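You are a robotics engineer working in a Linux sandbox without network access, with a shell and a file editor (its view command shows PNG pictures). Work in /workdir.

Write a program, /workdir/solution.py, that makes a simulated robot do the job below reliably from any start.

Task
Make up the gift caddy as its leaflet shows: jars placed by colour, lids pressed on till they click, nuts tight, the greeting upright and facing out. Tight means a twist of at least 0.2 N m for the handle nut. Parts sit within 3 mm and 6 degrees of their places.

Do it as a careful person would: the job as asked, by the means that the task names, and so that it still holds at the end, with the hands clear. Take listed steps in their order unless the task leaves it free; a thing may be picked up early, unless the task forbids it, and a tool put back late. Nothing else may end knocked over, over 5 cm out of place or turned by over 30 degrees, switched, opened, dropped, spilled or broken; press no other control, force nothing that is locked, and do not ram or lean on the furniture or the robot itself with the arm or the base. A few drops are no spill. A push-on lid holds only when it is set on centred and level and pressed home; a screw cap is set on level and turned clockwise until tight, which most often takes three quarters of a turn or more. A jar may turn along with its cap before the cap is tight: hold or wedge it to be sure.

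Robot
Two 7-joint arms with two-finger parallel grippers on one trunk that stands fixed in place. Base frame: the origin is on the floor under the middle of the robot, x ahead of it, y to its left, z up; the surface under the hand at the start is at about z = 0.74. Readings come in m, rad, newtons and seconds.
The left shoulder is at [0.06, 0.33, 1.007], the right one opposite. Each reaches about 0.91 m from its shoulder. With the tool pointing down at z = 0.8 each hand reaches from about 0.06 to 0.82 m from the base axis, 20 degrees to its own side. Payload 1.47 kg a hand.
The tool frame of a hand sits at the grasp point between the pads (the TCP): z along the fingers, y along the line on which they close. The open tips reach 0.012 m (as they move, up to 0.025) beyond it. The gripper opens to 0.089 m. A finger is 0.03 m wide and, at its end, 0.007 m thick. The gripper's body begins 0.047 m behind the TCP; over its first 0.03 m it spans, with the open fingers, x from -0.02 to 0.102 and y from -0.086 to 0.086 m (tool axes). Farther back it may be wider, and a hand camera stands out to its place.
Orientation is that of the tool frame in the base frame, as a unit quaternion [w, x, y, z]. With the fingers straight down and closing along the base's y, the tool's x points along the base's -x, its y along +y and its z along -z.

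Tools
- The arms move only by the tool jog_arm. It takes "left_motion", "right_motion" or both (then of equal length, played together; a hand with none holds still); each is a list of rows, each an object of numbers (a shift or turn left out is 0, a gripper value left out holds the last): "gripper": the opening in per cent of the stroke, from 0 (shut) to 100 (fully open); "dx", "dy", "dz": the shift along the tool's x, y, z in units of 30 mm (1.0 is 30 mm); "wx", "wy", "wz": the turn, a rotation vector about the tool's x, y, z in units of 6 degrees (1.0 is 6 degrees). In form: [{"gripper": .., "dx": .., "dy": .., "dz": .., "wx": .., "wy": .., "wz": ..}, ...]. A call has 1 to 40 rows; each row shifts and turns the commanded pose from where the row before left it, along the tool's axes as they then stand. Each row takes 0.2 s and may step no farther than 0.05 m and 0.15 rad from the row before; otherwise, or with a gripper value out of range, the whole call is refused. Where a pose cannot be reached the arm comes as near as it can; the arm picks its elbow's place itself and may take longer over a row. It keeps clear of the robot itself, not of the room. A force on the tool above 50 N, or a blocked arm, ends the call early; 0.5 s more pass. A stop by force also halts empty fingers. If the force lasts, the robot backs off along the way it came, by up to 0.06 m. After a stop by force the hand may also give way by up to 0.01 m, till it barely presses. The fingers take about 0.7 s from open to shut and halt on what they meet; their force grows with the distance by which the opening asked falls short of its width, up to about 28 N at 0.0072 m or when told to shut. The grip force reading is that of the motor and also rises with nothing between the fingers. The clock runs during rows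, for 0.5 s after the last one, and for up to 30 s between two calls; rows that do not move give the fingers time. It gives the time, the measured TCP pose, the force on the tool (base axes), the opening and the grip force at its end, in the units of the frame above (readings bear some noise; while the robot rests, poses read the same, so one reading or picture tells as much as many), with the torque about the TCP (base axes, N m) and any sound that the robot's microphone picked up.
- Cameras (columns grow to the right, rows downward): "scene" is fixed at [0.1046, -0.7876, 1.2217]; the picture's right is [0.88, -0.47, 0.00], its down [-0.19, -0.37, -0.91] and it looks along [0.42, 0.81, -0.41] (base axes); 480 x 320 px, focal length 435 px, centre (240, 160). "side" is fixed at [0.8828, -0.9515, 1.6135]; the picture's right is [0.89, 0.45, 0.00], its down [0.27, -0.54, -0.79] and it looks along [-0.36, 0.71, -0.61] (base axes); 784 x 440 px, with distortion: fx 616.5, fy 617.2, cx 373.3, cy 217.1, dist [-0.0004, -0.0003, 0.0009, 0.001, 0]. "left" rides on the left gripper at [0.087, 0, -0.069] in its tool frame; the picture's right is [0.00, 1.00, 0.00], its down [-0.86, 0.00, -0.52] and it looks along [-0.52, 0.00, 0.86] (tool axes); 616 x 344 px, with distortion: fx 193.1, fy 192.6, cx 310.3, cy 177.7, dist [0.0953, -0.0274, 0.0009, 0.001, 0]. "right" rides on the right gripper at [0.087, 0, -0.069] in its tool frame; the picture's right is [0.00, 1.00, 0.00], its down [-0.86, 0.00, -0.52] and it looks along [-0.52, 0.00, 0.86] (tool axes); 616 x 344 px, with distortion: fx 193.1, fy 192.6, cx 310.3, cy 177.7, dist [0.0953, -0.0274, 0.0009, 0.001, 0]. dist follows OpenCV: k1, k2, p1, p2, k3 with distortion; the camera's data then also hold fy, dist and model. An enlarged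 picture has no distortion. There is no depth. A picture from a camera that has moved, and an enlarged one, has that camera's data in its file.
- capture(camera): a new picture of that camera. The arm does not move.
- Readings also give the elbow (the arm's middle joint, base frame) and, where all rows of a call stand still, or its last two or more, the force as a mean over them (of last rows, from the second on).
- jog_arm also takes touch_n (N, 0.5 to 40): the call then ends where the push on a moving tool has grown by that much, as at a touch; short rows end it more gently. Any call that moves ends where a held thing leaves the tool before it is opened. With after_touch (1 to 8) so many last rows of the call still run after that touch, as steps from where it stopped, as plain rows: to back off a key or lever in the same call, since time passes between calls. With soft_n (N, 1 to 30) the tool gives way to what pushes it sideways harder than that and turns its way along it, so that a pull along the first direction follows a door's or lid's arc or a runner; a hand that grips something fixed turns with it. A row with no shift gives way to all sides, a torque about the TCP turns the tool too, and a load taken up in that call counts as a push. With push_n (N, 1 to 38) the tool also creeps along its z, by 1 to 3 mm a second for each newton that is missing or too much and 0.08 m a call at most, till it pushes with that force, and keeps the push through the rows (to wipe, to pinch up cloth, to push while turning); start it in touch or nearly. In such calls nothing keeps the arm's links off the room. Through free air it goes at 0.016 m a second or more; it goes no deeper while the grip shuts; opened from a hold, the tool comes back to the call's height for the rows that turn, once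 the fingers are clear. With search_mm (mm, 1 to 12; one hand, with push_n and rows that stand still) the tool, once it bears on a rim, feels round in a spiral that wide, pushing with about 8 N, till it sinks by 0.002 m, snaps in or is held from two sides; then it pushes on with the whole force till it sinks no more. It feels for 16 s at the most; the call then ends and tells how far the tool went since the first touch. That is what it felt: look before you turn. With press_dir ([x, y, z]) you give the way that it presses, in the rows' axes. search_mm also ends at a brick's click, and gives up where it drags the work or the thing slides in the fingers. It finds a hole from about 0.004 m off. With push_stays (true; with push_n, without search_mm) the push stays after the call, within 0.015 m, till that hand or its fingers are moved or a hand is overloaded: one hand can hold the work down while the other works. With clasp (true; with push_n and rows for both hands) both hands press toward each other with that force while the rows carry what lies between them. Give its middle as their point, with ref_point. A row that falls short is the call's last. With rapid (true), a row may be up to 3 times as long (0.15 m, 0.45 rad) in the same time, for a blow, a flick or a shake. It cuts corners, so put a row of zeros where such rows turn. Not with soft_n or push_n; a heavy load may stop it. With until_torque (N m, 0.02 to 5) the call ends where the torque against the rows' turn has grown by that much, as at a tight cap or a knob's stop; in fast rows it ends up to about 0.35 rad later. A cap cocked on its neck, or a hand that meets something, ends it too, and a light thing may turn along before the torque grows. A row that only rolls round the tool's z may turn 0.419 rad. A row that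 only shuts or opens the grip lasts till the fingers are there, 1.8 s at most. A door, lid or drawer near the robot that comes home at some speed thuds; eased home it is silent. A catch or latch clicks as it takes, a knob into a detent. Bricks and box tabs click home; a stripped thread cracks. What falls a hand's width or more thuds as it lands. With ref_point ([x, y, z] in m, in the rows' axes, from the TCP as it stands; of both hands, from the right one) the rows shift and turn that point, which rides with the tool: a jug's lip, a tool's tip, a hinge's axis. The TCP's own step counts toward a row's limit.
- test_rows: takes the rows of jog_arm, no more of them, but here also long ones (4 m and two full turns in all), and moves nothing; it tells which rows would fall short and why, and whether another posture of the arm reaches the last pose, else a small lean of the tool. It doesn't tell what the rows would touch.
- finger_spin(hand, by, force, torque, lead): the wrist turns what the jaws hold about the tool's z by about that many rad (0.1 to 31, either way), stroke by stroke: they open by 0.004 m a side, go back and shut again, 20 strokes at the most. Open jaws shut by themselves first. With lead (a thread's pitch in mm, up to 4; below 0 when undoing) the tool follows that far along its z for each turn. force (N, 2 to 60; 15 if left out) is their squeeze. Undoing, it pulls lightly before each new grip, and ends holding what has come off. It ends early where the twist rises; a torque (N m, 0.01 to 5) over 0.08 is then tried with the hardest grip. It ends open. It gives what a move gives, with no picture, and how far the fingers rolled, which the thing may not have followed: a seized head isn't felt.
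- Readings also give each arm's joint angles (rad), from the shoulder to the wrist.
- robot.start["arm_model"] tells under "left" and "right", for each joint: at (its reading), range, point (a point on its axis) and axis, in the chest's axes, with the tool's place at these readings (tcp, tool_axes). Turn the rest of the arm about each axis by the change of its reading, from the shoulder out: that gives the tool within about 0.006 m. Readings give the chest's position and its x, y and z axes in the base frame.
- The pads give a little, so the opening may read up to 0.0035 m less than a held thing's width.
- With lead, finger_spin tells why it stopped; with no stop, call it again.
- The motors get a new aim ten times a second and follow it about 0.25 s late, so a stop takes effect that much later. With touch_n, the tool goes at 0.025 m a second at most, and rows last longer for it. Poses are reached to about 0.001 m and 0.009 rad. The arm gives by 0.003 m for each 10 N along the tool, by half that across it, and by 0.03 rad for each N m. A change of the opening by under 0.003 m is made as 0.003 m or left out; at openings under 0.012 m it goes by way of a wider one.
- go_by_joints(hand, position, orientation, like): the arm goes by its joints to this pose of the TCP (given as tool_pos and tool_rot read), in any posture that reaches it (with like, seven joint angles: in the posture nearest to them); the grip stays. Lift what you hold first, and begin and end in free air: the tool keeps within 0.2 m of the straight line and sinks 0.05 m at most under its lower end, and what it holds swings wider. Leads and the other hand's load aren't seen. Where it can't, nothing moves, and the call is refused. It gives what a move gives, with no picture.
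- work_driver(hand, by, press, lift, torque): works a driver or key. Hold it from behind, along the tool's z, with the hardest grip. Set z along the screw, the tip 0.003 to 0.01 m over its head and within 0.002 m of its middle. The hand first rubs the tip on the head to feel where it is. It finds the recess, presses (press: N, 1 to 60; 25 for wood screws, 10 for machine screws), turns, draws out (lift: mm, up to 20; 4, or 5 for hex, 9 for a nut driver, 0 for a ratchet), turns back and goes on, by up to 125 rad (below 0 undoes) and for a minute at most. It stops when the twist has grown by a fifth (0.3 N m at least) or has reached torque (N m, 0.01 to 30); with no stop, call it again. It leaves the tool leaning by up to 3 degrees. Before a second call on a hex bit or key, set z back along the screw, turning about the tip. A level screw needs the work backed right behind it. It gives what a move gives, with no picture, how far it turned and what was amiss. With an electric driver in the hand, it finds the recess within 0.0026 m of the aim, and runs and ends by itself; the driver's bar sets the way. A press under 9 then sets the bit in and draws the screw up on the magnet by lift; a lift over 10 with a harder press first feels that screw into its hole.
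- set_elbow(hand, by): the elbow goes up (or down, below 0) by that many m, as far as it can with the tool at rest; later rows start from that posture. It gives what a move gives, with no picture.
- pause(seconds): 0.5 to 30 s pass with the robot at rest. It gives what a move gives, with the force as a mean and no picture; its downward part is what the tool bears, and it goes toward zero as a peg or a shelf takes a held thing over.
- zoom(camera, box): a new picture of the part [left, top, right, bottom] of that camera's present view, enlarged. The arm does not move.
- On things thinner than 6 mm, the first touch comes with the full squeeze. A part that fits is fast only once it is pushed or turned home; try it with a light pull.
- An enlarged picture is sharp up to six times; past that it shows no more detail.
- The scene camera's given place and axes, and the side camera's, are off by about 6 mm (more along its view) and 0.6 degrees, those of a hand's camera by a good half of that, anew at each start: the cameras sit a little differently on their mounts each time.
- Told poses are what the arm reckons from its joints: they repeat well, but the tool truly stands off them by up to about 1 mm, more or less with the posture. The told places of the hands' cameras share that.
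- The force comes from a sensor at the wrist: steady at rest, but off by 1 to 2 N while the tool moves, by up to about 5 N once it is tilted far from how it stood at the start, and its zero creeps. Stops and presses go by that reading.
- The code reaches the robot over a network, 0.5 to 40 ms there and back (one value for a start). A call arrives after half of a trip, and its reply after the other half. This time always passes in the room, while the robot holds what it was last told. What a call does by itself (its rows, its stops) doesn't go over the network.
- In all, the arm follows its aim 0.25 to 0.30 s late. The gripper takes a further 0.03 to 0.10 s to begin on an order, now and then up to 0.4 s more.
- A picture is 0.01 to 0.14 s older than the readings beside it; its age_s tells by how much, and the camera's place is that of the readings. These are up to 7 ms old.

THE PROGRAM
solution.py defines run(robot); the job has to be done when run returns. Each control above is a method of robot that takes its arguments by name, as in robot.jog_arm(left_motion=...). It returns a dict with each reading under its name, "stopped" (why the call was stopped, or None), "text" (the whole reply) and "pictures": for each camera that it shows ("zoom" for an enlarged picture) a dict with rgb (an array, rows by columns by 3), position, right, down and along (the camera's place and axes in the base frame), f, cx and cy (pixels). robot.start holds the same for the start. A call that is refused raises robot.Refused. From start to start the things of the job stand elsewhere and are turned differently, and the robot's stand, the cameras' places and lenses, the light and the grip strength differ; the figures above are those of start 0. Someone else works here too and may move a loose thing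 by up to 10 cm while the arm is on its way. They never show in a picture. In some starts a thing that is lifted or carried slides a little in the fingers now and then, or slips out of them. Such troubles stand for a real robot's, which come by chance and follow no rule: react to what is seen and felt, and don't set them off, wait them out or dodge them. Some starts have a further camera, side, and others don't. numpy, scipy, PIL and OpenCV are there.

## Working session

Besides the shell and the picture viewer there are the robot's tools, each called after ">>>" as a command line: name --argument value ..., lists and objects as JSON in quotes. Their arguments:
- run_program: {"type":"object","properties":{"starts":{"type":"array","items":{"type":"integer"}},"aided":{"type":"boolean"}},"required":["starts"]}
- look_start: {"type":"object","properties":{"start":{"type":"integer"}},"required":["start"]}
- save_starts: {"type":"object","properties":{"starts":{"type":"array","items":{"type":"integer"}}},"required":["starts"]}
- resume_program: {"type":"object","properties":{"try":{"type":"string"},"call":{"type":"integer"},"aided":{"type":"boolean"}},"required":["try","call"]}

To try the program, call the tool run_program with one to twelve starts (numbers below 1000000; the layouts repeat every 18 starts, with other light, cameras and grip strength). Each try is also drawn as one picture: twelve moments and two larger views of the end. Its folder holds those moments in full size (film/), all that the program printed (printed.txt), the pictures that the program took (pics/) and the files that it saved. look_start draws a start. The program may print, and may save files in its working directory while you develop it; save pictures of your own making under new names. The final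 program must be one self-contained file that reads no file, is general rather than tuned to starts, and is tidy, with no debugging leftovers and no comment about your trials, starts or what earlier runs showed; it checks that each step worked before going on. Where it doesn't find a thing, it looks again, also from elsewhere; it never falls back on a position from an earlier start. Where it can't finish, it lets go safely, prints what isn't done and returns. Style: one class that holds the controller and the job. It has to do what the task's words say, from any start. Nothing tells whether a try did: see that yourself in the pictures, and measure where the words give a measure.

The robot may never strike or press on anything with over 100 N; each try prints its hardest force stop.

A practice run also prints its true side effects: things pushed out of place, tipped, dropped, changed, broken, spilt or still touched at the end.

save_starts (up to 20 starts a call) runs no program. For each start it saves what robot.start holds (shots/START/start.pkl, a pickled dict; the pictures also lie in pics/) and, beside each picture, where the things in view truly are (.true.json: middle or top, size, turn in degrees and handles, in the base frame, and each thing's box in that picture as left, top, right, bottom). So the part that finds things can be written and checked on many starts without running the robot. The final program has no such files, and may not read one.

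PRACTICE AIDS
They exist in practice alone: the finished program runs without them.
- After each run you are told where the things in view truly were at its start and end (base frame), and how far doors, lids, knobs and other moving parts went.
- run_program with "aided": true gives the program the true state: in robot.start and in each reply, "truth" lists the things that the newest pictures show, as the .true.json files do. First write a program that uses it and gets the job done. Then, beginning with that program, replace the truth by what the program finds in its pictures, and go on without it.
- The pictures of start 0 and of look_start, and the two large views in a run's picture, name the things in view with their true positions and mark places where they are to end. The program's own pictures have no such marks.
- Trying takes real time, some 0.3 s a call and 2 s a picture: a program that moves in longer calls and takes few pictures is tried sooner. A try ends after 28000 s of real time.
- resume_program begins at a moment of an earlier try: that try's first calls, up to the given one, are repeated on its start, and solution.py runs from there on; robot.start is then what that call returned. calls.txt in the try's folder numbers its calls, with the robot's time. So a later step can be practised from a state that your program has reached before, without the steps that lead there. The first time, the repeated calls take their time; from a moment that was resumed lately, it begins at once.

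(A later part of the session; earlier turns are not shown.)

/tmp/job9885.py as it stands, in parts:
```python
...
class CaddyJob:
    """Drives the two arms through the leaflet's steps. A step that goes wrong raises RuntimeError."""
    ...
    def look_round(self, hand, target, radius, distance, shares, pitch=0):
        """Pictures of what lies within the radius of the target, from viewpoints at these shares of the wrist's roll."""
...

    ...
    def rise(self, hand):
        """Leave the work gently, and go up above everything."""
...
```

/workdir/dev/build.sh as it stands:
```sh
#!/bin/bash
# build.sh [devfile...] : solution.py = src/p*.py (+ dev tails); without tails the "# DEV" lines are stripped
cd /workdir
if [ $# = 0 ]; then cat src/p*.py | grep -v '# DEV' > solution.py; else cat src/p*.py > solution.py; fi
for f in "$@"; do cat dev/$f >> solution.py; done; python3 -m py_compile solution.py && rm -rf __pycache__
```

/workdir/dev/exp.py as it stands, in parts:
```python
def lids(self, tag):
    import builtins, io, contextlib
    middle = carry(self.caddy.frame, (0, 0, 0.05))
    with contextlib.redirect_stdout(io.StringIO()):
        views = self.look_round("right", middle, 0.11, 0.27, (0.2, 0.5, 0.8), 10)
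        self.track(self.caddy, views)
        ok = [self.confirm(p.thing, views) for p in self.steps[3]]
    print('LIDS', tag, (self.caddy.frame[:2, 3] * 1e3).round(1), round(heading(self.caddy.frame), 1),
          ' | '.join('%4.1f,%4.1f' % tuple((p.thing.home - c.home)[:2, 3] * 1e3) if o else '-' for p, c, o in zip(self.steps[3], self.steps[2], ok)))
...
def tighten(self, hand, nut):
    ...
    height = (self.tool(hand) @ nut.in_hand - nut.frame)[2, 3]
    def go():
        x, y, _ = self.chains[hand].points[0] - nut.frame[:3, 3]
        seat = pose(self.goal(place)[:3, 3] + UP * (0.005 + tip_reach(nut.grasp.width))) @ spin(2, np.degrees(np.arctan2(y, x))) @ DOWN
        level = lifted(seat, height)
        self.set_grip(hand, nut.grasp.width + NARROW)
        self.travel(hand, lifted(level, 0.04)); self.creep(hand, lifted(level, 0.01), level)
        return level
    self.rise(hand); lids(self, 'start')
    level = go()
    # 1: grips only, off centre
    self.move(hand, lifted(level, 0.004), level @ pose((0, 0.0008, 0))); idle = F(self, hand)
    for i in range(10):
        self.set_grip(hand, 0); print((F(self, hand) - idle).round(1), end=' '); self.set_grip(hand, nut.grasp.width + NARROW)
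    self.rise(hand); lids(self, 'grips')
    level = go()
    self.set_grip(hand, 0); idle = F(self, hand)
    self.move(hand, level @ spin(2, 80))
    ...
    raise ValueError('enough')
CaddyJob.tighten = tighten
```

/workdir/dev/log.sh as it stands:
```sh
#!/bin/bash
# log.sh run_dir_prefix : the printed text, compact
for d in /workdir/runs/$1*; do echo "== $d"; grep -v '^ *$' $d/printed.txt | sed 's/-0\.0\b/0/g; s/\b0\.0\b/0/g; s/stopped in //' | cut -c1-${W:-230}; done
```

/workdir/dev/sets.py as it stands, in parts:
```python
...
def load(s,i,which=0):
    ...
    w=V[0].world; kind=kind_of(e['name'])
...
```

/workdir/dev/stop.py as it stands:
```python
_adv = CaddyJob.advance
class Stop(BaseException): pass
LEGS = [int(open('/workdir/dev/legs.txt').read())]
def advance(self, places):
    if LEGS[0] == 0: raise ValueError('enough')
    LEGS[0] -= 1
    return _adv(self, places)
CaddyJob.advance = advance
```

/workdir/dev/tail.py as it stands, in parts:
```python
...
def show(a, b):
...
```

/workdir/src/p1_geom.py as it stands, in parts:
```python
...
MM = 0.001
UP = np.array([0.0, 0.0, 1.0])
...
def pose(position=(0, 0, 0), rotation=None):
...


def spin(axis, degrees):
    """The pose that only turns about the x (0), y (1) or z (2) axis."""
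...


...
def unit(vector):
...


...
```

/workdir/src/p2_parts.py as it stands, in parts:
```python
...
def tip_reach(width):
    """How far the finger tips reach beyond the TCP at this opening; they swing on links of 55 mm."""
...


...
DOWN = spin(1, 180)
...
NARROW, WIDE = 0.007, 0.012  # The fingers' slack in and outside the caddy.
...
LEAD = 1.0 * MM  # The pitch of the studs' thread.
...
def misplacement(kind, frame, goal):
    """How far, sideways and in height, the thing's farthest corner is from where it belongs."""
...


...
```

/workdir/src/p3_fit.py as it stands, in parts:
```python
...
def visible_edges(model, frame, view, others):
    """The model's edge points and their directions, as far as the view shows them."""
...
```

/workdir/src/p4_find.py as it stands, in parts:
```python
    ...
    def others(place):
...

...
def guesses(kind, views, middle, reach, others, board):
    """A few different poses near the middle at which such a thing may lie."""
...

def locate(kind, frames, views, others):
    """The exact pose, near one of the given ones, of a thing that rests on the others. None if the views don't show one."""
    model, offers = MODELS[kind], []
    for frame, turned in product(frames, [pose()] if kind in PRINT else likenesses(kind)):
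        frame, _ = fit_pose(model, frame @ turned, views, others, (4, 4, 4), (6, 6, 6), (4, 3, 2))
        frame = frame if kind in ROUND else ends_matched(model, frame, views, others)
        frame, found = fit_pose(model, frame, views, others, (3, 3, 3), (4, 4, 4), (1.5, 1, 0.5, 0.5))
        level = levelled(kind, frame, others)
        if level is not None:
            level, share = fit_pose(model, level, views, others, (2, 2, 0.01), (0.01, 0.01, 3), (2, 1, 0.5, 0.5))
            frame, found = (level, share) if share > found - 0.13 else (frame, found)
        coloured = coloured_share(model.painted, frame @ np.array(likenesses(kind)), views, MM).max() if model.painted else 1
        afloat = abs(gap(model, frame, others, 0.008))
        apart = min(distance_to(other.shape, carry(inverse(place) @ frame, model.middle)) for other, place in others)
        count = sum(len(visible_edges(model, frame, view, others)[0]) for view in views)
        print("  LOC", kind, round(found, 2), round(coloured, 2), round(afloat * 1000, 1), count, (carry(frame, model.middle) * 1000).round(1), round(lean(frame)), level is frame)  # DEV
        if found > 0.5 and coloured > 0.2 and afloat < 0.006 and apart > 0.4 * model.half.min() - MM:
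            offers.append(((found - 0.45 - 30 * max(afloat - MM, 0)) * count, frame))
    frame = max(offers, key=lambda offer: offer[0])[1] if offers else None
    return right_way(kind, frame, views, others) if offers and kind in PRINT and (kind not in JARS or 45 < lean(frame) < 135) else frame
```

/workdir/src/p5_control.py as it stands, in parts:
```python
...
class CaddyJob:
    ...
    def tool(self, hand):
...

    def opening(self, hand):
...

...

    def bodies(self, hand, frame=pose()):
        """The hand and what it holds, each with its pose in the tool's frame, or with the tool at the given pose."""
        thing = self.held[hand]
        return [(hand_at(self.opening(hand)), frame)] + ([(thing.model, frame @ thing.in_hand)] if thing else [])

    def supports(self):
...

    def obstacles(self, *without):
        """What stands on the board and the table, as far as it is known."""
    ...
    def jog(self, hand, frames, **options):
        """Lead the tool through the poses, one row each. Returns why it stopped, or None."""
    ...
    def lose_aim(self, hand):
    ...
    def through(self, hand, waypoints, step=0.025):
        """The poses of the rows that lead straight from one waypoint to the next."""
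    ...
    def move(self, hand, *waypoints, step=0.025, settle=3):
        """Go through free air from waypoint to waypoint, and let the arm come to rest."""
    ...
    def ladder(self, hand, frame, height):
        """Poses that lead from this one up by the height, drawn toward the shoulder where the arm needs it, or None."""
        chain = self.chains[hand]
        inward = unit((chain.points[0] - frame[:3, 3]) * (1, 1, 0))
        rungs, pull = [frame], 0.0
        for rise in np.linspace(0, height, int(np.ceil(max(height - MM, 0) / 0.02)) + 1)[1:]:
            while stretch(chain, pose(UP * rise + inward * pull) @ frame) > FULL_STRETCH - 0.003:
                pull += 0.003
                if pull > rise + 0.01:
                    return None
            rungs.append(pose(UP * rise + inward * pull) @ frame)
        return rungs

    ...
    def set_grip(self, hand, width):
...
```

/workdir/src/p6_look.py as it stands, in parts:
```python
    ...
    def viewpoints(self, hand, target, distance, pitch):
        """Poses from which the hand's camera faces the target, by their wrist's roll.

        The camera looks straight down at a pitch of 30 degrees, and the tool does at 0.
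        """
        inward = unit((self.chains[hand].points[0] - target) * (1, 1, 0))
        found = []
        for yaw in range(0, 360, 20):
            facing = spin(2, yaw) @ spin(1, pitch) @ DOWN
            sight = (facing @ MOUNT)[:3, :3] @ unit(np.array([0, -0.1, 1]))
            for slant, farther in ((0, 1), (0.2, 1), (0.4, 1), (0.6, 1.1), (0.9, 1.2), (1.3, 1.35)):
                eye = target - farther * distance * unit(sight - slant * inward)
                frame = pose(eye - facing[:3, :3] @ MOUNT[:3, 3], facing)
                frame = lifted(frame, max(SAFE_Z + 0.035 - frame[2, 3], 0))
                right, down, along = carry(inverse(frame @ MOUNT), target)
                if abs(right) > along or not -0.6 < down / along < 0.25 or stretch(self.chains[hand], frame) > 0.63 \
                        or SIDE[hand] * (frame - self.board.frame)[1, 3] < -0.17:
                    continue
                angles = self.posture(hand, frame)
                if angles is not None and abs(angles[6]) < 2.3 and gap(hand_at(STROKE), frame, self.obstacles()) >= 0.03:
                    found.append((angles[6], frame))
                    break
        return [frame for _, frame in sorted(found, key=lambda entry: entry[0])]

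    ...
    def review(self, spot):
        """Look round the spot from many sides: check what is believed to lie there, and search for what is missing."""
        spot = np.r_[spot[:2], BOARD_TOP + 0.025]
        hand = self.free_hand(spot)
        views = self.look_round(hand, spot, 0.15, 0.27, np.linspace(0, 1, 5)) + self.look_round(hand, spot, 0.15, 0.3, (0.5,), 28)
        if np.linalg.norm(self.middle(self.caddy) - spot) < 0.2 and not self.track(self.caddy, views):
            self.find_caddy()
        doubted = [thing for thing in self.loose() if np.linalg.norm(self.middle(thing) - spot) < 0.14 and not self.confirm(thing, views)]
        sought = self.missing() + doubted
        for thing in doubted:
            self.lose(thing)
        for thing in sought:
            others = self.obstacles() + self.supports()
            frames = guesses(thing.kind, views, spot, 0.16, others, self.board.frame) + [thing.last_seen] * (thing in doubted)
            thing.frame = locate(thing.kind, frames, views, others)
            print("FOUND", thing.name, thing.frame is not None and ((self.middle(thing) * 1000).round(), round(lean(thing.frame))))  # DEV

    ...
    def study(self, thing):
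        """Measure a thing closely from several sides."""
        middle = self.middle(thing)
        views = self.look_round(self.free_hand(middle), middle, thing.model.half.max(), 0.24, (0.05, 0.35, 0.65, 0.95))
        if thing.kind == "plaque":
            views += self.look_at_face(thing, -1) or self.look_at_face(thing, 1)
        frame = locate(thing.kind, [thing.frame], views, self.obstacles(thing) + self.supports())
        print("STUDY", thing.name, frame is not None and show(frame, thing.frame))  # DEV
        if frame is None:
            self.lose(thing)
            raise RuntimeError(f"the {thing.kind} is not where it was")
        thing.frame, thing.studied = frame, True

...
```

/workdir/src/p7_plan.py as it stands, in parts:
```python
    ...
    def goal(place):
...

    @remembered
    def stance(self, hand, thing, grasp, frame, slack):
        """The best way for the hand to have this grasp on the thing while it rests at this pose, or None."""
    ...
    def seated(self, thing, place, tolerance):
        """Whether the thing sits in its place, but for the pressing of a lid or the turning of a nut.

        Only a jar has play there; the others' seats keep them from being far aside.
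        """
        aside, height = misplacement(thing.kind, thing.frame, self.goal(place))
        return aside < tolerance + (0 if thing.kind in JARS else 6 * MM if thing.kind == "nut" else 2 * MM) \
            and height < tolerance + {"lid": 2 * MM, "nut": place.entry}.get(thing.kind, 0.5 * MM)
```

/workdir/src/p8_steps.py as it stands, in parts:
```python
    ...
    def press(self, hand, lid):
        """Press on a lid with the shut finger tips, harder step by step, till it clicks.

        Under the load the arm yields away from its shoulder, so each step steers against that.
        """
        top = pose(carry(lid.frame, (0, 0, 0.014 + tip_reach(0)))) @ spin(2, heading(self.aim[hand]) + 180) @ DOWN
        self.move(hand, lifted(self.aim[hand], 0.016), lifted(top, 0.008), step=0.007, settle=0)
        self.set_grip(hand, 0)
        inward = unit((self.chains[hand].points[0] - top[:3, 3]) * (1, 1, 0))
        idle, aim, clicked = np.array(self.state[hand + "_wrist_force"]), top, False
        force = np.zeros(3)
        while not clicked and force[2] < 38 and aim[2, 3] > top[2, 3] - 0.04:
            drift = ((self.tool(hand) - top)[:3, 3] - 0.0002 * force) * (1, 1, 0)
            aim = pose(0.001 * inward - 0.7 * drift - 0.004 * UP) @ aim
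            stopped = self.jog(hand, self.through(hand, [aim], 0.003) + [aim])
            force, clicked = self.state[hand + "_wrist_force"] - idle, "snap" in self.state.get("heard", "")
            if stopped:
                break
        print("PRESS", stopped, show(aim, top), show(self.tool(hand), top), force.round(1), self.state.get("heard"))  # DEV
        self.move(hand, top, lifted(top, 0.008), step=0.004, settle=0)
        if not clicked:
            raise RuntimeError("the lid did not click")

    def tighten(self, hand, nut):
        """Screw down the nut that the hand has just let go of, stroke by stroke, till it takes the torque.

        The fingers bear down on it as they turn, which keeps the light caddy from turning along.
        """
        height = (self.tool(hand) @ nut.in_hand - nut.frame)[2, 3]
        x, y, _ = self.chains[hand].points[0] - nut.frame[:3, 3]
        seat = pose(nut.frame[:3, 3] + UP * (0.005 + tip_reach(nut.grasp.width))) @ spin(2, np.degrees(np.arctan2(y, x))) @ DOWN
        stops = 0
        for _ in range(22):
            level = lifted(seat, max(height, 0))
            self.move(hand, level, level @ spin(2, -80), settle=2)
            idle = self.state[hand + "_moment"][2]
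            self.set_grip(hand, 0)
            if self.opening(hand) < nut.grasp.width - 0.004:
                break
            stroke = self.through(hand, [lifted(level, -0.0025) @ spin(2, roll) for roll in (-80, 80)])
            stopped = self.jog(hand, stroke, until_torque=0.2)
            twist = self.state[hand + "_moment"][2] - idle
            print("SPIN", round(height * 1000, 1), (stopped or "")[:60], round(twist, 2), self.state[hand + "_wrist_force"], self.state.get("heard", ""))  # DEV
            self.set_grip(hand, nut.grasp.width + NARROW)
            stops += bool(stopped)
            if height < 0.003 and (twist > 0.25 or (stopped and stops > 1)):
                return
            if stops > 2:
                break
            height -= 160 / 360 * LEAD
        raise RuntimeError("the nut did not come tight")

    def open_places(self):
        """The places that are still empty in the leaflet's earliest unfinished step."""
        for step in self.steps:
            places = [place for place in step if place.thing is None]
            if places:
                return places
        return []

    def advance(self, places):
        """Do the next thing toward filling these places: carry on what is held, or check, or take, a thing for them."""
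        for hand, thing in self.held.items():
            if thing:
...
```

```bash
cd /workdir && W=400 dev/log.sh 030 | head -60
```

```text
== /workdir/runs/030_start8
CK 653 LEG 1104.6 right place
[1] [2] TRACK 0.78 [-0.3 -0.7 0.1 0 0 0] [3] [4] ALIGN 0.86 0.3 -0.2 -0.1] HELD 0.72 [-0.2 -0.1 -0.1 0 1.3 0] ARRIVE [0.4 0.3 0.1 0.2 0 -0.1] LOWER row 9 ( [0.1 0 5.9 0.3 0.1 0.1] [0.6, -0.5, -0.6]
LIDS start [576.   19.8] -0.2  0.5,0 |  0.2,-1.5 |  0,-2.3 |  0.2, 0.5 |  0.4, 1.9 |  1.1,0
Setback: no free way for the right hand
[8] [9] [10] [11] [12] [13] TRACK 0.92 [0.2 -0.2 -0.3 0 0.1 0.3] CONFIRM nut 16 0.41 [0.3 0.8 0 0 0 0]
  LOC nut 0.41 0.81 8.0 993 [576.4 127.5 915.5] 179 False
  LOC nut 0.48 0.71 6.6 802 [576.4 127.5 911.6] 1 False
  LOC nut 0.85 0.81 0.1 957 [576.1 127.7 901. ] 2 False
  LOC nut 0.62 0.74 0 1328 [576.1 127.8 904.9] 180 True
  LOC nut 0.84 0.81 0.1 958 [576.1 127.7 901. ] 2 False
  LOC nut 0.47 0.68 1.0 1269 [576.7 127.2 895.5] 177 False
FOUND nut 16 (array([576., 128., 901.]), 2)
CK 692 [14] [15] [16] [17]   LOC nut 0.7 0.53 0.4 678 [576.  127.5 901.1] 4 False
  LOC nut 0.45 0.51 0 931 [575.9 127.4 904.9] 180 True
STUDY nut 16 [0.1 0.3 0.2 4.8 -2.0 0]
CK 702 PLAN 1191.5 nut 16 left 180 1.0
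[18] CONFIRM nut 16 0.7 [-0.2 0.8 0 0 0 0]
[19] CONFIRM nut 16 0.7 [0 0 0 0 0 0]
GRIP left nut 16 27.8 [0.2 -0.4 0.6 -0.1 0.1 -0.1]
CK 710 LEG 1207.4 left place
LIDS start [576.1  20.4] -0.1  0.5,-0.1 |  0.4,-1.7 |  0,-2.4 |  0.2, 0.3 |  0.2, 1.7 |  1.1,-0.5
Setback: no free way for the left hand
[23] [24] [25] [26] [27] [28] TRACK 0.92 [-0.1 -0.4 0.1 0 0.1 0.2] CONFIRM nut 16 0.42 [0.6 0 0 0 0 0]
  LOC nut 0.84 0.82 0.2 957 [575.9 128.1 901.2] 2 False
  LOC nut 0.62 0.75 0 1328 [575.8 128.3 905.1] 180 True
  LOC nut 0.4 0.81 8.0 988 [576.1 128.4 915.5] 178 False
  LOC nut 0.5 0.74 7.0 790 [575.7 128.  912.2] 2 False
  LOC nut 0.84 0.81 0.2 957 [575.9 128.  901.2] 2 False
  LOC nut 0.49 0.69 0.9 1275 [576.5 127.6 895.7] 177 False
FOUND nut 16 (array([576., 128., 901.]), 2)
CK 745 [29] [30] [31] [32]   LOC nut 0.66 0.54 0.6 682 [575.6 127.9 900.7] 3 False
  LOC nut 0.47 0.52 0 932 [575.6 127.7 905.1] 180 True
STUDY nut 16 [0 0.4 -0.6 4.5 -1.8 0.1]
CK 755 PLAN 1295.4 nut 16 left 180 1.2
[33] CONFIRM nut 16 0.76 [0.3 0.3 0 0 0 0]
[34] CONFIRM nut 16 0.74 [0 -0.1 0 0 0 0]
GRIP left nut 16 27.8 [-0.2 -0.1 0.6 0.2 0.1 -0.1]
CK 762 LEG 1307.2 left place
LIDS start [576.1  19.9] -0.2  0.5,0 |  0.1,-1.4 |  0.1,-2.4 | -0.1, 0.4 |  0.3, 1.8 |  1.2,-0.6
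Setback: no free way for the left hand
[38] [39] [40] [41] [42] [43] TRACK 0.91 [-0.1 0 0.2 0 0.1 0.3] CONFIRM nut 16 0.39 [0.7 0 0 0 0 0]
  LOC nut 0.43 0.81 8.0 984 [575.7 128.2 915.3] 178 False
  LOC nut 0.48 0.72 6.5 811 [575.7 128.2 911.6] 2 False
  LOC nut 0.85 0.82 0.1 957 [575.7 128.  900.9] 2 False
  LOC nut 0.63 0.74 0 1328 [575.6 128.1 905. ] 180 True
  LOC nut 0.85 0.81 0.1 957 [575.7 128.  900.9] 2 False
  LOC nut 0.48 0.68 1.0 1247 [576.2 127.6 895.3] 177 False
FOUND nut 16 (array([576., 128., 901.]), 2)
CK 798 [44] [45] [46] [47]   LOC nut 0.69 0.53 0.2 678 [575.9 127.6 901. ] 4 False
  LOC nut 0.48 0.51 0 932 [575.8 127.6 905. ] 180 True
STUDY nut 16 [0.4 0.2 0.1 4.5 -1.6 0]
CK 808 PLAN 1399.9 nut 16 right 180 1.6
[48] CONFIRM nut 16 0.75 [0.7 0.1 0 0 0 0]
[49] CONFIRM nut 16 0.79 [-0.4 -0.1 0 0 0 0]
GRIP right nut 16 27.8 [-0.3 -0.1 0.4 0.2 0.1 0.1]
CK 820 LEG 1425.8 right place
LIDS start [575.9  20.2] -0.1  0.6, 0.2 |  0.2,-1.5 |  0.1,-2.2 |  0.2, 0.3 |  0.3, 1.3 |  0.8, 0.1
Setback: no free way for the right hand
[53] [54] [55] [56] [57] [58] TRACK 0.92 [0.2 -0.4 0 0 0.1 0.2] CONFIRM nut 16 0.42 [0.9 0.1 0 0 0 0]
```

```bash
cd /workdir && python3 - <<'P'
s=open('dev/exp.py').read()
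s=s.replace('self.look_round("right", middle','self.look_round("left", middle')
s=s.replace("    self.rise(hand); lids(self, 'start')\n","    self.rise(hand); hand = 'left'; lids(self, 'start')\n")
s=s.replace("CaddyJob.tighten = tighten\n","""def guarded(self, hand, nut):
    try: tighten(self, hand, nut)
    except RuntimeError as e: raise ValueError(str(e))
CaddyJob.tighten = guarded
""")
open('dev/exp.py','w').write(s)
P
dev/build.sh tail.py exp.py
```

```text
(no output)
```

>>> resume_program --try "024_start8" --call 653

```text
start 8: the program ran to its end; ended at 1488 s after 162 calls; force stops 0; side effects: none; picture: runs/031_start8/film.png
truly, at the start (base frame, m): gift caddy middle [0.57, 0.02, 0.825], turned -90.0 degrees; long divider middle [0.67, -0.24, 0.77], turned -90.0 degrees; short divider middle [0.605, -0.22, 0.77], turned -90.0 degrees; short divider middle [0.54, -0.22, 0.77], turned -90.0 degrees; plain roll jar middle [0.588, 0.269, 0.782], turned -90.0 degrees; plain roll jar middle [0.675, 0.397, 0.782], turned 113.0 degrees; seaweed roll jar middle [0.673, 0.183, 0.782], turned -90.0 degrees; seaweed roll jar middle [0.588, 0.355, 0.782], turned -90.0 degrees; chilli roll jar middle [0.588, 0.183, 0.782], turned -90.0 degrees; chilli roll jar middle [0.673, 0.269, 0.782], turned -90.0 degrees; carrying bar middle [0.425, 0.02, 0.758], turned -90.0 degrees; greeting plaque middle [0.465, -0.18, 0.774], turned -90.0 degrees; handle nut middle [0.418, -0.261, 0.759], turned 95.0 degrees; handle nut middle [0.388, -0.371, 0.75], turned -16.0 degrees; jar lid middle [0.405, 0.252, 0.759], turned 5.0 degrees; jar lid middle [0.522, 0.406, 0.757], turned 93.0 degrees
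truly, at the end (base frame, m): gift caddy middle [0.571, 0.02, 0.825], turned -90.0 degrees; long divider middle [0.575, 0.021, 0.778], turned -90.0 degrees; short divider middle [0.575, 0.054, 0.778], turned 180.0 degrees; short divider middle [0.575, -0.014, 0.778], turned 180.0 degrees; plain roll jar middle [0.542, 0.088, 0.79], turned -39.0 degrees; plain roll jar middle [0.61, 0.087, 0.79], turned 48.0 degrees; seaweed roll jar middle [0.541, 0.018, 0.79], turned -113.0 degrees; seaweed roll jar middle [0.609, 0.02, 0.79], turned -63.0 degrees; chilli roll jar middle [0.541, -0.047, 0.79], turned -52.0 degrees; chilli roll jar middle [0.61, -0.048, 0.79], turned -67.0 degrees; carrying bar middle [0.576, 0.019, 0.883], turned -90.0 degrees; greeting plaque middle [0.465, -0.18, 0.774], turned -90.0 degrees; handle nut middle [0.575, 0.127, 0.9], turned 149.0 degrees; handle nut middle [0.388, -0.371, 0.75], turned -17.0 degrees; jar lid middle [0.609, 0.02, 0.817], turned 64.0 degrees; jar lid middle [0.541, -0.047, 0.817], turned -48.0 degrees
```

```bash
cd /workdir && W=500 dev/log.sh 031 | head -30; grep LIDS runs/030_start8/printed.txt | tail -4
```

```text
== /workdir/runs/031_start8
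CK 653 LEG 1104.6 right place
Setback: the nut slipped out
[1] [2] [3] [4] [5] [6] TRACK 0.88 [-0.9 0.5 -0.5 0 0 0.4]   LOC nut 0.46 0.52 8.0 1363 [464.  -30.1 768.4] 176 False
  LOC nut 0.57 0.54 8.0 1016 [464.  -30.3 767.7] 2 False
  LOC nut 0.9 0.63 0 996 [463.4 -29.  759. ] 0 True
  LOC nut 0.59 0.62 3.4 1361 [463.8 -29.9 763.2] 177 False
  LOC nut 0.61 0.74 1.8 1388 [465.2 -27.7 763.6] 147 False
  LOC nut 0.73 0.63 3.4 976 [463.5 -29.7 758.4] 22 False
  LOC nut 0.58 0.58 1.1 1367 [462.4 -30.5 764.4] 146 False
  LOC nut 0.67 0.66 0.6 1060 [463.6 -28.6 761.8] 30 False
  LOC nut 0.6 0.59 1.9 1354 [461.9 -29.4 763.9] 144 False
  LOC nut 0.69 0.65 0.8 1050 [463.8 -29.  761.7] 30 False
FOUND nut 16 (array([463., -29., 759.]), 0)
CK 679 [7] [8] [9] [10]   LOC nut 0.67 0.82 0 677 [464.1 -29.3 759. ] 0 True
  LOC nut 0.5 0.83 2.7 932 [464.1 -29.1 762.7] 176 False
STUDY nut 16 [0.7 -0.3 0 0 0 -0.1]
CK 691 PLAN 1181.9 nut 16 left 180 1.8
[11] CONFIRM nut 16 0.8 [-0.8 -0.2 0 0 0 0]
[12] CONFIRM nut 16 0.63 [0.5 0.2 0 0 0 0]
GRIP left nut 16 27.8 [-0.3 -0.1 0.4 -0.2 -0.1 0.2]
CK 705 LEG 1220.6 left place
[13] [14] TRACK 0.76 [0.3 -1.1 0.7 0 0 -0.2] [15] [16] ALIGN 0.76 0.3 -0.4 0] HELD 0.73 [-0.2 -0.3 1.2 0 1.4 0] ARRIVE [-0.2 0 -0.3 0.1 -0.1 -0.2] LOWER row 9 ( [-0.6 0.2 5.3 0.1 -0.1 -0.2] [-0.3, 0.4, -0.5]
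LIDS start [575.1  19.4] 0.2  0.7, 0.2 |  0.6,-1.3 | -0.1,-2.5 | 0,-0.1 |  0.7, 1.3 | -0.2,-0.2
[0.  0.1 0.2 0. ] [0.  0.2 0.2 0. ] [0.1 0.1 0.2 0. ] [0.1 0.1 0.1 0. ] [0.1 0.2 0.1 0. ] [ 0.2  0.2  0.1 -0. ] [0.1 0.1 0.1 0. ] [0.1 0.2 0.3 0. ] [ 0.   0.4  0.  -0. ] [0.2 0.3 0.1 0. ] LIDS grips [575.1  19.5] 0.2  0.7, 0.3 |  0.7,-1.2 | 0,-2.3 | -0.3, 0.7 |  1.0, 0.9 | -0.1,-0.3
[ 0.5 -0.1 -0.3  0. ] [ 0.5  1.  -0.2 -0. ] [ 0.4 -0.3 -0.2  0. ] [ 0.9  2.6 -0.2 -0. ] [ 0.5  0.  -0.2  0. ] [ 0.5  0.4 -0.1  0. ] [ 0.3  0.  -0.1  0. ] [ 1.   2.6 -0.1  0. ] [ 0.1 -0.2 -0.1  0. ] [ 0.7  2.7 -0.2  0. ] LIDS rolls [574.9  19.7] 0.2  0.6, 0.3 |  0.6,-1.3 | -0.1,-2.5 | -0.2, 0.8 |  0.7, 1.3 | -0.2,-0.3
TOUCH [0.1 0.2 0.6 -0. [0.   0.1  0.9  0.01] [-0.7  -0.1   3.6   0.02]
TOUCH [-0.4 0.1 0.3 0. [ 0.  -0.1  0.3  0. ] [-1.9   0.4   3.8   0.02]
TOUCH [-0.1 -0.1 0  [-0.1  0.1  0.6  0. ] [-0.6   0.3   3.4   0.02]
TOUCH [0 0.1 -0.4 0. [-0.5  0.2  0.4  0. ] [-1.4   0.    3.9   0.03]
LIDS start [577.2  22. ] -0.4  0.0,-0.1 | -0.4,-1.9 | -0.3,-2.7 | -0.0, 0.1 |  0.3, 1.4 |  1.0,-0.7
LIDS start [577.4  21.6] -0.4  0.0,-0.2 | -0.3,-2.0 | -0.4,-2.7 |  0.0,-0.0 |  0.2, 1.5 |  1.1,-0.7
LIDS start [577.5  21.5] -0.5 -0.0,-0.1 | -0.7,-1.8 | -0.4,-2.5 | -0.3, 0.3 |  0.3, 1.6 |  1.0,-0.6
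LIDS start [577.6  21.5] -0.6  0.0,-0.2 | -0.6,-1.9 | -0.2,-2.6 | -0.1, 0.1 |  0.3, 1.6 |  1.1,-0.7
```

```bash
cd /workdir && W=300 dev/log.sh 031 | sed -n '30,40p'; python3 - <<'P'
import pickle
L=pickle.load(open('runs/031_start8/log.pkl','rb'))
for n,c,k,o in L[-34:-10]:
    print(n,c,k,o.get('left_tool_pos'),o.get('left_wrist_force'),o.get('left_moment'),o.get('left_opening'),o['clock'], (o['stopped'] or '')[:50])
P
```

```text
TOUCH [0 0.1 -0.4 0. [-0.5  0.2  0.4  0. ] [-1.4   0.    3.9   0.03]
TOUCH [0.3 -0.1 -0.6 - [-0.2  0.4  0.4  0. ] [-0.6  -0.2   3.3   0.03]
TOUCH [0 0 -1.0 0 [-0.1   0.    0.6  -0.01] [-0.2   0.    3.4   0.02]
LIDS tips [575.  20.] 0.1  0.7, 0.2 |  0.7,-0.9 | 0,-2.6 | -0.4, 0.7 |  0.9, 0.8 | -0.4,-0.6
ance(self.open_places())
    ~~~~~~~~~~~~^^^^^^^^^^^^^^^^^^^^
  File "solution.py", line 2321, in advance
    return self.hand_over(hand, thing, put) if put.place is None else self.deliver(hand, thing, put)
                                                                      ~~~~~~~~~~~~^^^^^^^^^^^^^^^^^^
  File "solution.py", line 2199, in deliver
    (self.press if thing.kind == "lid" else self.tighten)(hand, thing)
782 jog_arm {} [0.5736, 0.018, 0.9796] [-0.6, 0.4, -1.0] [-0.03, -0.12, -0.02] 0.0348 1380.5 
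783 jog_arm {} [0.5745, 0.128, 0.9643] [-0.6, 0.4, -1.1] [-0.05, -0.1, 0.0] 0.0348 1383.7 
784 jog_arm {'touch_n': 8} [0.5746, 0.1278, 0.9235] [-0.5, 0.5, -1.2] [-0.06, -0.08, 0.0] 0.0348 1386.4 
785 jog_arm {} [0.5745, 0.1277, 0.939] [-0.5, 0.3, -1.1] [-0.04, -0.07, 0.01] 0.0348 1387.8 
786 jog_arm {} [0.5746, 0.1277, 0.939] [-0.5, 0.3, -1.1] [-0.03, -0.08, 0.0] 0.0129 1389.0 
787 jog_arm {} [0.575, 0.128, 0.9369] [-0.5, 0.3, -1.4] [-0.04, -0.08, 0.0] 0.0129 1392.5 
788 jog_arm {'touch_n': 3} [0.5747, 0.1279, 0.9334] [-0.5, 0.4, -0.5] [-0.03, -0.05, 0.01] 0.0129 1393.9 stopped in row 4 (left hand): the force on the too
789 jog_arm {} [0.5744, 0.1275, 0.9331] [-1.2, 0.2, 2.2] [-0.04, -0.11, 0.02] 0.0129 1399.5 
790 jog_arm {} [0.5745, 0.1277, 0.9361] [-0.7, 0.6, -1.1] [-0.07, -0.12, 0.01] 0.0129 1406.0 
791 jog_arm {'touch_n': 3} [0.5742, 0.1278, 0.9331] [-0.7, 0.5, -0.8] [-0.04, -0.08, 0.01] 0.0129 1407.4 stopped in row 4 (left hand): the force on the too
792 jog_arm {} [0.5744, 0.1276, 0.9327] [-2.6, 1.0, 2.7] [0.02, -0.05, 0.03] 0.0129 1413.0 
793 jog_arm {} [0.5745, 0.1275, 0.9359] [-0.4, 0.3, -1.1] [-0.04, -0.06, 0.0] 0.0129 1419.6 
794 jog_arm {'touch_n': 3} [0.5745, 0.1276, 0.9328] [-0.5, 0.4, -0.5] [-0.04, -0.06, 0.0] 0.0129 1420.8 stopped in row 4 (left hand): the force on the too
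795 jog_arm {} [0.5743, 0.1275, 0.9324] [-1.0, 0.6, 2.3] [-0.03, -0.08, 0.02] 0.0129 1426.4 
796 jog_arm {} [0.5744, 0.1277, 0.9355] [-0.6, 0.4, -1.0] [-0.06, -0.11, 0.0] 0.0129 1433.0 
797 jog_arm {'touch_n': 3} [0.5746, 0.1278, 0.9324] [-1.1, 0.6, -0.6] [-0.05, -0.12, 0.0] 0.0129 1434.4 stopped in row 4 (left hand): the force on the too
798 jog_arm {} [0.5747, 0.1279, 0.932] [-2.0, 0.4, 2.9] [-0.01, -0.05, 0.03] 0.0129 1440.0 
799 jog_arm {} [0.5747, 0.1278, 0.935] [-0.6, 0.3, -0.9] [-0.03, -0.11, 0.0] 0.0129 1446.6 
800 jog_arm {'touch_n': 3} [0.5749, 0.1276, 0.9322] [-0.8, 0.7, -0.5] [-0.06, -0.08, 0.0] 0.0129 1447.8 stopped in row 4 (left hand): the force on the too
801 jog_arm {} [0.5746, 0.1273, 0.9318] [-1.2, 0.1, 2.4] [-0.01, -0.11, 0.03] 0.0129 1453.4 
802 jog_arm {} [0.5747, 0.1277, 0.935] [-0.6, 0.5, -0.9] [-0.06, -0.1, 0.01] 0.0129 1460.0 
803 jog_arm {'touch_n': 3} [0.5746, 0.1277, 0.9318] [-0.7, 0.5, -0.3] [-0.05, -0.1, 0.0] 0.0129 1461.2 stopped in row 4 (left hand): the force on the too
804 jog_arm {} [0.5745, 0.1273, 0.9314] [-0.8, 0.5, 2.5] [-0.05, -0.06, 0.03] 0.0129 1466.8 
805 jog_arm {} [0.5745, 0.1279, 0.9348] [-0.2, 0.5, -0.4] [-0.06, -0.04, 0.0] 0.0129 1473.4 
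```

```bash
cd /workdir && python3 - <<'P'
import re
s=open('src/p8_steps.py').read()
a=s.index('    def tighten(self'); b=s.index('    def open_places')
s=s[:a]+'''    def tighten(self, hand, nut):
        """Screw down the nut that the hand has just let go of, stroke by stroke, till it is tight."""
        height = (self.tool(hand) @ nut.in_hand - nut.frame)[2, 3]
        x, y, _ = self.inward(hand, nut.frame[:3, 3])
        seat = pose(nut.frame[:3, 3] + UP * (0.005 + tip_reach(nut.grasp.width))) @ spin(2, np.degrees(np.arctan2(y, x))) @ DOWN
        self.move(hand, pose((seat - self.aim[hand])[:3, 3]) @ self.aim[hand], step=0.003, settle=0)
        for _ in range(22):
            self.move(hand, seat, seat @ spin(2, -80), settle=2)
            idle = self.state[hand + "_moment"][2]
            self.set_grip(hand, 0)
            if self.opening(hand) < nut.grasp.width - 0.004:
                break
            stopped = self.jog(hand, self.through(hand, [seat, seat @ spin(2, 80)]), until_torque=0.12)
            print("SPIN", round(height * 1000, 1), (stopped or "")[:60], round(self.state[hand + "_moment"][2] - idle, 2), self.state[hand + "_wrist_force"], show(self.tool(hand), seat)[:14])  # DEV
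            twist = self.wrench(hand, idle) if stopped else 0
            self.set_grip(hand, nut.grasp.width + NARROW)
            if twist > 0.23:
                if height < 0.003:
                    return
                break
            height -= 160 / 360 * LEAD
        raise RuntimeError("the nut did not come tight")

    def wrench(self, hand, idle):
        """Turn a nut on in small steps while it resists. Returns the twist that it took.

        The fingers bear down on it more and more, which keeps the light caddy from turning along.
        """
        aim, depth, twist = self.aim[hand], 0.0, 0.0
        push = 0.25 * self.inward(hand, aim[:3, 3]) - UP
        for step in range(14):
            if twist > 0.28 or (twist < 0.07 and step > 6):
                break
            aim, depth = aim @ spin(2, 4), min(depth + 0.0012 * (twist > 0.07), 0.006)
            self.jog(hand, [pose(depth * push) @ aim] * 3)
            twist = self.state[hand + "_moment"][2] - idle
            print("  W", round(depth * 1000, 1), round(twist, 2), self.state[hand + "_wrist_force"], self.state.get("heard", ""), end=" ")  # DEV
        self.jog(hand, self.through(hand, [aim], 0.0015) + [aim])
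        self.lose_aim(hand)
        return twist

'''+s[b:]
s=s.replace("        inward = unit((self.chains[hand].points[0] - top[:3, 3]) * (1, 1, 0))\n","")
s=s.replace("aim = pose(0.001 * inward - 0.7 * drift","aim = pose(0.001 * self.inward(hand, top[:3, 3]) - 0.7 * drift")
open('src/p8_steps.py','w').write(s)

s=open('src/p5_control.py').read()
s=s.replace('''    def bodies(self, hand''','''    def inward(self, hand, point):
        """The level direction from the point toward the arm's shoulder."""
        return unit((self.chains[hand].points[0] - point) * (1, 1, 0))

    def bodies(self, hand''')
s=s.replace('''        chain = self.chains[hand]
        inward = unit((chain.points[0] - frame[:3, 3]) * (1, 1, 0))
''','''        chain, inward = self.chains[hand], self.inward(hand, frame[:3, 3])
''')
open('src/p5_control.py','w').write(s)

s=open('src/p6_look.py').read()
s=s.replace('''        inward = unit((self.chains[hand].points[0] - target) * (1, 1, 0))
        found = []
''','''        inward, found = self.inward(hand, target), []
''')
s=s.replace('''            frames = guesses(thing.kind, views, spot, 0.16, others, self.board.frame) + [thing.last_seen] * (thing in doubted)
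            thing.frame = locate(thing.kind, frames, views, others)
''','''            seats = [seat for seat in self.seats(thing) if np.linalg.norm((seat[:3, 3] - spot)[:2]) < 0.14]
            frames = guesses(thing.kind, views, spot, 0.16, others, self.board.frame) + [thing.last_seen] * (thing in doubted)
            thing.frame = locate(thing.kind, frames + seats, views, others, seats)
''')
s=s.replace("views, self.obstacles(thing) + self.supports())\n        print(\"STUDY\"","views, self.obstacles(thing) + self.supports(), self.seats(thing))\n        print(\"STUDY\"")
open('src/p6_look.py','w').write(s)

s=open('src/p7_plan.py').read()
s=s.replace('''    @remembered
    def stance(''','''    def seats(self, thing):
        """The poses at which the thing may sit over a jar's neck or a stud."""
        return [self.goal(place) for place in self.open_places() if place.kind == thing.kind in ("lid", "bar", "nut")]

    @remembered
    def stance(''',1)
s=s.replace('''{"lid": 2 * MM, "nut": place.entry}''','''{"lid": 2 * MM, "nut": MM if thing.fastened else place.entry}''')
open('src/p7_plan.py','w').write(s)

s=open('src/p4_find.py').read()
s=s.replace('''def locate(kind, frames, views, others):
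    """The exact pose, near one of the given ones, of a thing that rests on the others. None if the views don't show one."""
''','''def locate(kind, frames, views, others, seats):
    """The exact pose, near one of the given ones, of a thing that rests on the others or on one of its seats, or None."""
''')
s=s.replace('''        count = sum(len(visible_edges(model, frame, view''','''        if found > 0.6 and coloured > 0.5 and any(np.all(np.array(misplacement(kind, frame, seat)) < (0.004, 0.009)) for seat in seats):
            afloat, apart = 0.0, np.inf
        count = sum(len(visible_edges(model, frame, view''')
open('src/p4_find.py','w').write(s)
P
grep -n "locate(" dev/*.py src/*.py | cut -c1-150; sed -n 120,185p src/p2_parts.py; echo 8 > dev/legs.txt; dev/build.sh tail.py stop.py
```

```text
dev/loc.py:8:    f=locate(d.kind,G,d.views,oth); t2=time.time()
dev/t2.py:8:    f=locate(d.kind,guesses(d.kind,d.views,d.target,.15,oth,d.board),d.views,oth); c=carry(f,m.middle)
src/p4_find.py:433:def locate(kind, frames, views, others, seats):
src/p6_look.py:159:            thing.frame = locate(thing.kind, frames + seats, views, others, seats)
src/p6_look.py:192:        frame = locate(thing.kind, [thing.frame], views, self.obstacles(thing) + self.supports(), self.seats(thing))


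def jar_model(colour):
    """A jar's glass hardly shows, so it is known by its label and its rolls."""
    label = cylinder(26.1, LABEL_Z)
    rolls = faces(cylinder(21, (0, 57)), (9, 1, 0))
    return model([cylinder(26, (0, 49.5)), cylinder(23.5, (49.5, 59.5))], [label], 1.5,
                 painted=[(colour, faces(label, (18, 1, 4), top=False)), (colour + " rolls", rolls)])


JARS = ("yellow jar", "green jar", "orange jar")
PLATES = ("short divider", "long divider", "plaque")
MODELS = {
    "board": plain(box((-170, 170), (-378, 378), (-12, 0)), (9, 20, 1), 10, 8, "warm", "tan"),
    "caddy": plain(box((-73, 73), (-112, 112), (0, 36)), (7, 10, 1), 9, 2.5, "brown", shape=caddy_shape()),
    "leaflet": leaflet_model(),
    "holder": plain(box((-81, -73), (-40, 40), (7, 10)), (2, 12, 1), 10, 3, "brass"),
    "short divider": model(plate_shape(132.6, 36, [0], (18, 36)), step=1.5),
    "long divider": model(plate_shape(198, 36, [-RIB_Y, RIB_Y], (0, 18.5)), step=1.5),
    "plaque": plain(plate_shape(70, 44)[0], (1, 6, 4), 5, 1.5, "red"),
    **{kind: jar_model(kind.split()[0]) for kind in JARS},
    "lid": plain(cylinder(27, (0, 14)), (12, 1, 1), 5, 1.5, "red", holes=[cylinder(24.7, (-0.25, 1))]),
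    "bar": plain(box((-12, 12), (-121, 121), (0, 12)), (2, 14, 1), 6, 1.5, "brown",
                 holes=[cylinder(3.5, (-0.25, 12.25), y=y) for y in (-STUD_Y, STUD_Y)]),
    "nut": plain(cylinder(13.8, (4, 14)), (10, 1, 2), 4, 1.0, "brass", shape=[cylinder(13.8, (4, 14)), cylinder(8.8, (0, 4))],
                 holes=[cylinder(3.4, (-0.25, 14.25))]),
}

# Where a thing bears print, and where it bears less or none: a label's large letters stand toward the jar's mouth,
# and the greeting has a short line over a long one.
PRINT = {
    **dict.fromkeys(JARS, [faces(cylinder(26.1, z), (72, 1, 6), top=False) for z in ((31, 39), (21, 29))]),
    "plaque": [np.vstack([front(range(-21, 22), range(16, 20), -2), front(range(-12, 13), range(26, 30), -2)]),
               np.vstack([front([*range(-22, -16), *range(17, 23)], range(25, 30), -2),
                          -front(range(-21, 22, 2), range(-29, -15, 2), -2)])],
}

# In the board's frame: the table; the partition, shelf, cabinet and walls round it; the racks and the plates that they hold.
TABLE = model([box((-198, 600), (-412, 870), (-40, -12))], step=40)
ROOM = [box((-1500, -337), (464, 515), (-752, 350)), box((-238, 700), (678, 900), (545, 900)),
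        box((240, 700), (-420, 900), (586, 1200)), box((-2000, 700), (870, 1000), (-752, 2000)),
        box((600, 700), (-2000, 1000), (-752, 2000))]
RACKS = [(kind, pose((x * MM, y * MM, 0)), model(rack_shape(spacing))) for kind, x, y, spacing in (
    ("short divider", -4.5, -240, 46.5), ("short divider", 60.5, -240, 46.5),
    ("long divider", 125.5, -260, 70), ("plaque", -79.5, -200, 21.5))]

# The ranges of hue (degrees) and saturation that make up each colour, after the white balance.
COLOURS = {
    "warm": [(-30, 65, 0.2, 1)],
    "tan": [(25, 42, 0.22, 0.6)],
    "brown": [(-20, 23, 0.12, 0.62), (8, 25, 0.62, 1)],
    "red": [(-30, 7, 0.3, 1), (-45, -2, 0.08, 0.3)],
    "brass": [(35, 64, 0.55, 1)],
    "yellow": [(36, 50, 0.68, 1)],
    "orange": [(14, 27, 0.76, 1)],
    "green": [(75, 150, 0.28, 1)],
    "yellow rolls": [(24, 35, 0.55, 1)],
    "orange rolls": [(10, 23, 0.55, 1)],
    "green rolls": [(41, 66, 0.36, 0.75)],
}

# The hand camera as it is told to sit in the tool's frame, and a tool that points straight down.
MOUNT = pose((0.087, 0, -0.069), np.array([[0, 1, 0], [-0.8558, 0, -0.5173], [-0.5173, 0, 0.8558]]).T)
MOUNT[:3, :3] = Rotation.from_matrix(MOUNT[:3, :3]).as_matrix()
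DOWN = spin(1, 180)
STROKE = 0.0888
```

>>> resume_program --try "024_start8" --call 653

```text
start 8: the program ran to its end; ended at 1704 s after 216 calls; force stops 0; side effects: none; picture: runs/032_start8/film.png
truly, at the start (base frame, m): gift caddy middle [0.57, 0.02, 0.825], turned -90.0 degrees; long divider middle [0.67, -0.24, 0.77], turned -90.0 degrees; short divider middle [0.605, -0.22, 0.77], turned -90.0 degrees; short divider middle [0.54, -0.22, 0.77], turned -90.0 degrees; plain roll jar middle [0.588, 0.269, 0.782], turned -90.0 degrees; plain roll jar middle [0.675, 0.397, 0.782], turned 113.0 degrees; seaweed roll jar middle [0.673, 0.183, 0.782], turned -90.0 degrees; seaweed roll jar middle [0.588, 0.355, 0.782], turned -90.0 degrees; chilli roll jar middle [0.588, 0.183, 0.782], turned -90.0 degrees; chilli roll jar middle [0.673, 0.269, 0.782], turned -90.0 degrees; carrying bar middle [0.425, 0.02, 0.758], turned -90.0 degrees; greeting plaque middle [0.465, -0.18, 0.774], turned -90.0 degrees; handle nut middle [0.418, -0.261, 0.759], turned 95.0 degrees; handle nut middle [0.388, -0.371, 0.75], turned -16.0 degrees; jar lid middle [0.405, 0.252, 0.759], turned 5.0 degrees; jar lid middle [0.522, 0.406, 0.757], turned 93.0 degrees
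truly, at the end (base frame, m): gift caddy middle [0.571, 0.019, 0.825], turned -90.0 degrees; long divider middle [0.576, 0.019, 0.778], turned -90.0 degrees; short divider middle [0.576, 0.053, 0.778], turned 180.0 degrees; short divider middle [0.576, -0.015, 0.778], turned 180.0 degrees; plain roll jar middle [0.544, 0.088, 0.79], turned -40.0 degrees; plain roll jar middle [0.611, 0.086, 0.79], turned 48.0 degrees; seaweed roll jar middle [0.541, 0.018, 0.79], turned -115.0 degrees; seaweed roll jar middle [0.609, 0.018, 0.79], turned -64.0 degrees; chilli roll jar middle [0.54, -0.048, 0.79], turned -53.0 degrees; chilli roll jar middle [0.609, -0.049, 0.79], turned -68.0 degrees; carrying bar middle [0.576, 0.018, 0.883], turned -90.0 degrees; greeting plaque middle [0.5, 0.02, 0.782], turned -90.0 degrees; handle nut middle [0.576, 0.126, 0.896], turned 163.0 degrees; handle nut middle [0.575, -0.089, 0.896], turned 154.0 degrees; jar lid middle [0.609, 0.018, 0.817], turned 64.0 degrees; jar lid middle [0.54, -0.048, 0.817], turned -49.0 degrees
```

```bash
cd /workdir && W=420 dev/log.sh 032 | grep -v "^SPIN [2-6]" | head -70
```

```text
== /workdir/runs/032_start8
CK 653 LEG 1104.6 right place
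[1] [2] TRACK 0.81 [-0.2 -0.6 0.1 0 0 -0.1] [3] [4] ALIGN 0.85 0.3 -0.2 -0.1] HELD 0.74 [-0.2 -0.1 -0.2 0 1.1 0] ARRIVE [0.4 -0.1 0.2 0 0 -0.1] LOWER row 10  [-0.4 0.2 6.1 0.1 0.1 -0.1] [1.1, 0.3, -0.5]
SPIN 1.6  0 [0.4, -0.3, -2.6] [-0.1 -0.1 -1.
SPIN 1.2  -0.02 [0.3, -0.7, -2.6] [-0.5 0.2 -0.9
SPIN 0.7  -0.01 [0.8, 0.7, -2.0] [0.2 0 -0.9
SPIN 0.3 row 13 (right hand): the torque grew by the amoun -0.13 [0.7, -0.3, -0.6] [0 -0.1 -0.2
  W 0 0.15 [0.3, -0.4, -0.9]    W 1.2 0.17 [1.0, -0.4, 1.4]    W 2.4 0.2 [3.1, 1.3, 2.0]    W 3.6 0.29 [2.2, 1.2, 2.7]  [5] [6] TRACK 0.9 [0 -0.8 -0.3 0 0 -0.1] [7] [8] ALIGN 0.85 0.2 -0.1 -0.1] CONFIRM nut 16 0.76 [0.9 -1.1 -0.1 0 0 0]
CK 729 DONE nut 16 [0.3 0.1] [0.3 0 0.1 0 0 0.1]
CK 729 PLAN 1340.0 nut 17 right 180 2.2
[9] CONFIRM nut 17 0.89 [-1.7 1.2 0 0 0 -0.1]
[10] CONFIRM nut 17 0.63 [0.1 1.5 0 0 0 1.9]
GRIP right nut 17 27.4 [0.4 -0.6 -0.7 0.1 -0.1 0.1]
CK 739 LEG 1363.2 right place
[11] [12] TRACK 0.79 [-0.1 1.8 -0.1 0 0 0.2] [13] [14] ALIGN 0.88 0.3 -0.1 0] HELD 0.74 [-0.4 0.1 2.4 0.1 4.4 0] ARRIVE [-0.1 0.1 0.3 0 0 0] LOWER row 9 ( [-0.3 0.4 7.2 0 0 0] [1.0, 0.3, -0.8]
SPIN 7.0  -0.03 [1.0, -0.3, -2.0] [0 0.2 -0.8
SPIN 1.7  -0.01 [1.4, -0.3, -2.8] [-0.3 0.1 -0.9
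SPIN 1.2 row 12 (right hand): the torque grew by the amoun -0.06 [0.8, -1.0, -1.0] [-0.2 0.1 -1.1
  W 0 0.17 [0.6, -0.7, -1.1]    W 1.2 0.11 [0.4, -0.7, 1.1]    W 2.4 0.28 [-0.4, -1.2, 2.9]    W 3.6 0.36 [1.9, -0.3, 3.4]  [15] [16] TRACK 0.78 [-0.5 -1.1 -0.4 0 0 -0.4] [17] [18] ALIGN 0.77 0.3 -0.1 -0.1] CONFIRM nut 17 0.8 [-0.1 -1.0 -0.3 0 0 0]
CK 817 DONE nut 17 [1.  0.1] [0.8 0.5 0.1 0 0 0.4]
CK 817 [19] [20] [21] [22] [23]   LOC plaque 0.91 0.57 0.9 890 [ 465.8 -180.7  773.2] 0 False
READ [18.2 11.  -7.3 -6.6] STUDY plaque 18 [-0.2 0.5 -0.8 -0.1 -0.1 -0.2]
CK 839 PLAN 1647.5 plaque 18 right 168 2.8
[24] CONFIRM plaque 18 0.91 [0.9 0.2 0 0 0 0.1]
[25] CONFIRM plaque 18 0.94 [-0.7 0 0 0 0 0.1]
GRIP right plaque 18 4.1 [0.6 0.5 0.4 0.1 0 -0.1]
CK 854 LEG 1683.0 right place
[26] [27] TRACK 0.84 [0.7 0.3 0.4 0 0 0.2] [28] [29] ALIGN 0.8 0.3 -0.2 -0.1] HELD 0.95 [0.5 0.2 -0.1 0 0 0.2] READ [0.1 0.  0.  0. ] [30] [31] TRACK 0.71 [-0.2 0.4 0.2 0 0 0.1] [32] [33] ALIGN 0.83 0.3 -0.1 -0.1] HELD 0.88 [0 0 -0.3 0.2 -0.1 0] READ [0.1 0.  0.  0. ] ARRIVE [0 -0.1 -0.2 -0.1 -0.1 0] LOWER row 18  [0.3 0.2 -2.2 -0.1 -0.1 0] [1.0, -0.6, -1.1]
CK 869 Traceback (most recent call last):
  File "solution.py", line 2480, in run
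    j.work()
    ~~~~~~^^
  File "solution.py", line 2423, in work
    self.advance(self.open_places())
    ~~~~~~~~~~~~^^^^^^^^^^^^^^^^^^^^
  File "solution.py", line 2491, in advance
    if LEGS[0] == 0: raise ValueError('enough')
                     ^^^^^^^^^^^^^^^^^^^^^^^^^^
ValueError: enough
END 1703.6 723 {'jog_arm': (173, 693), 'go_by_joints': (10, 8), 'zoom': (33, 14)}
........................................
```

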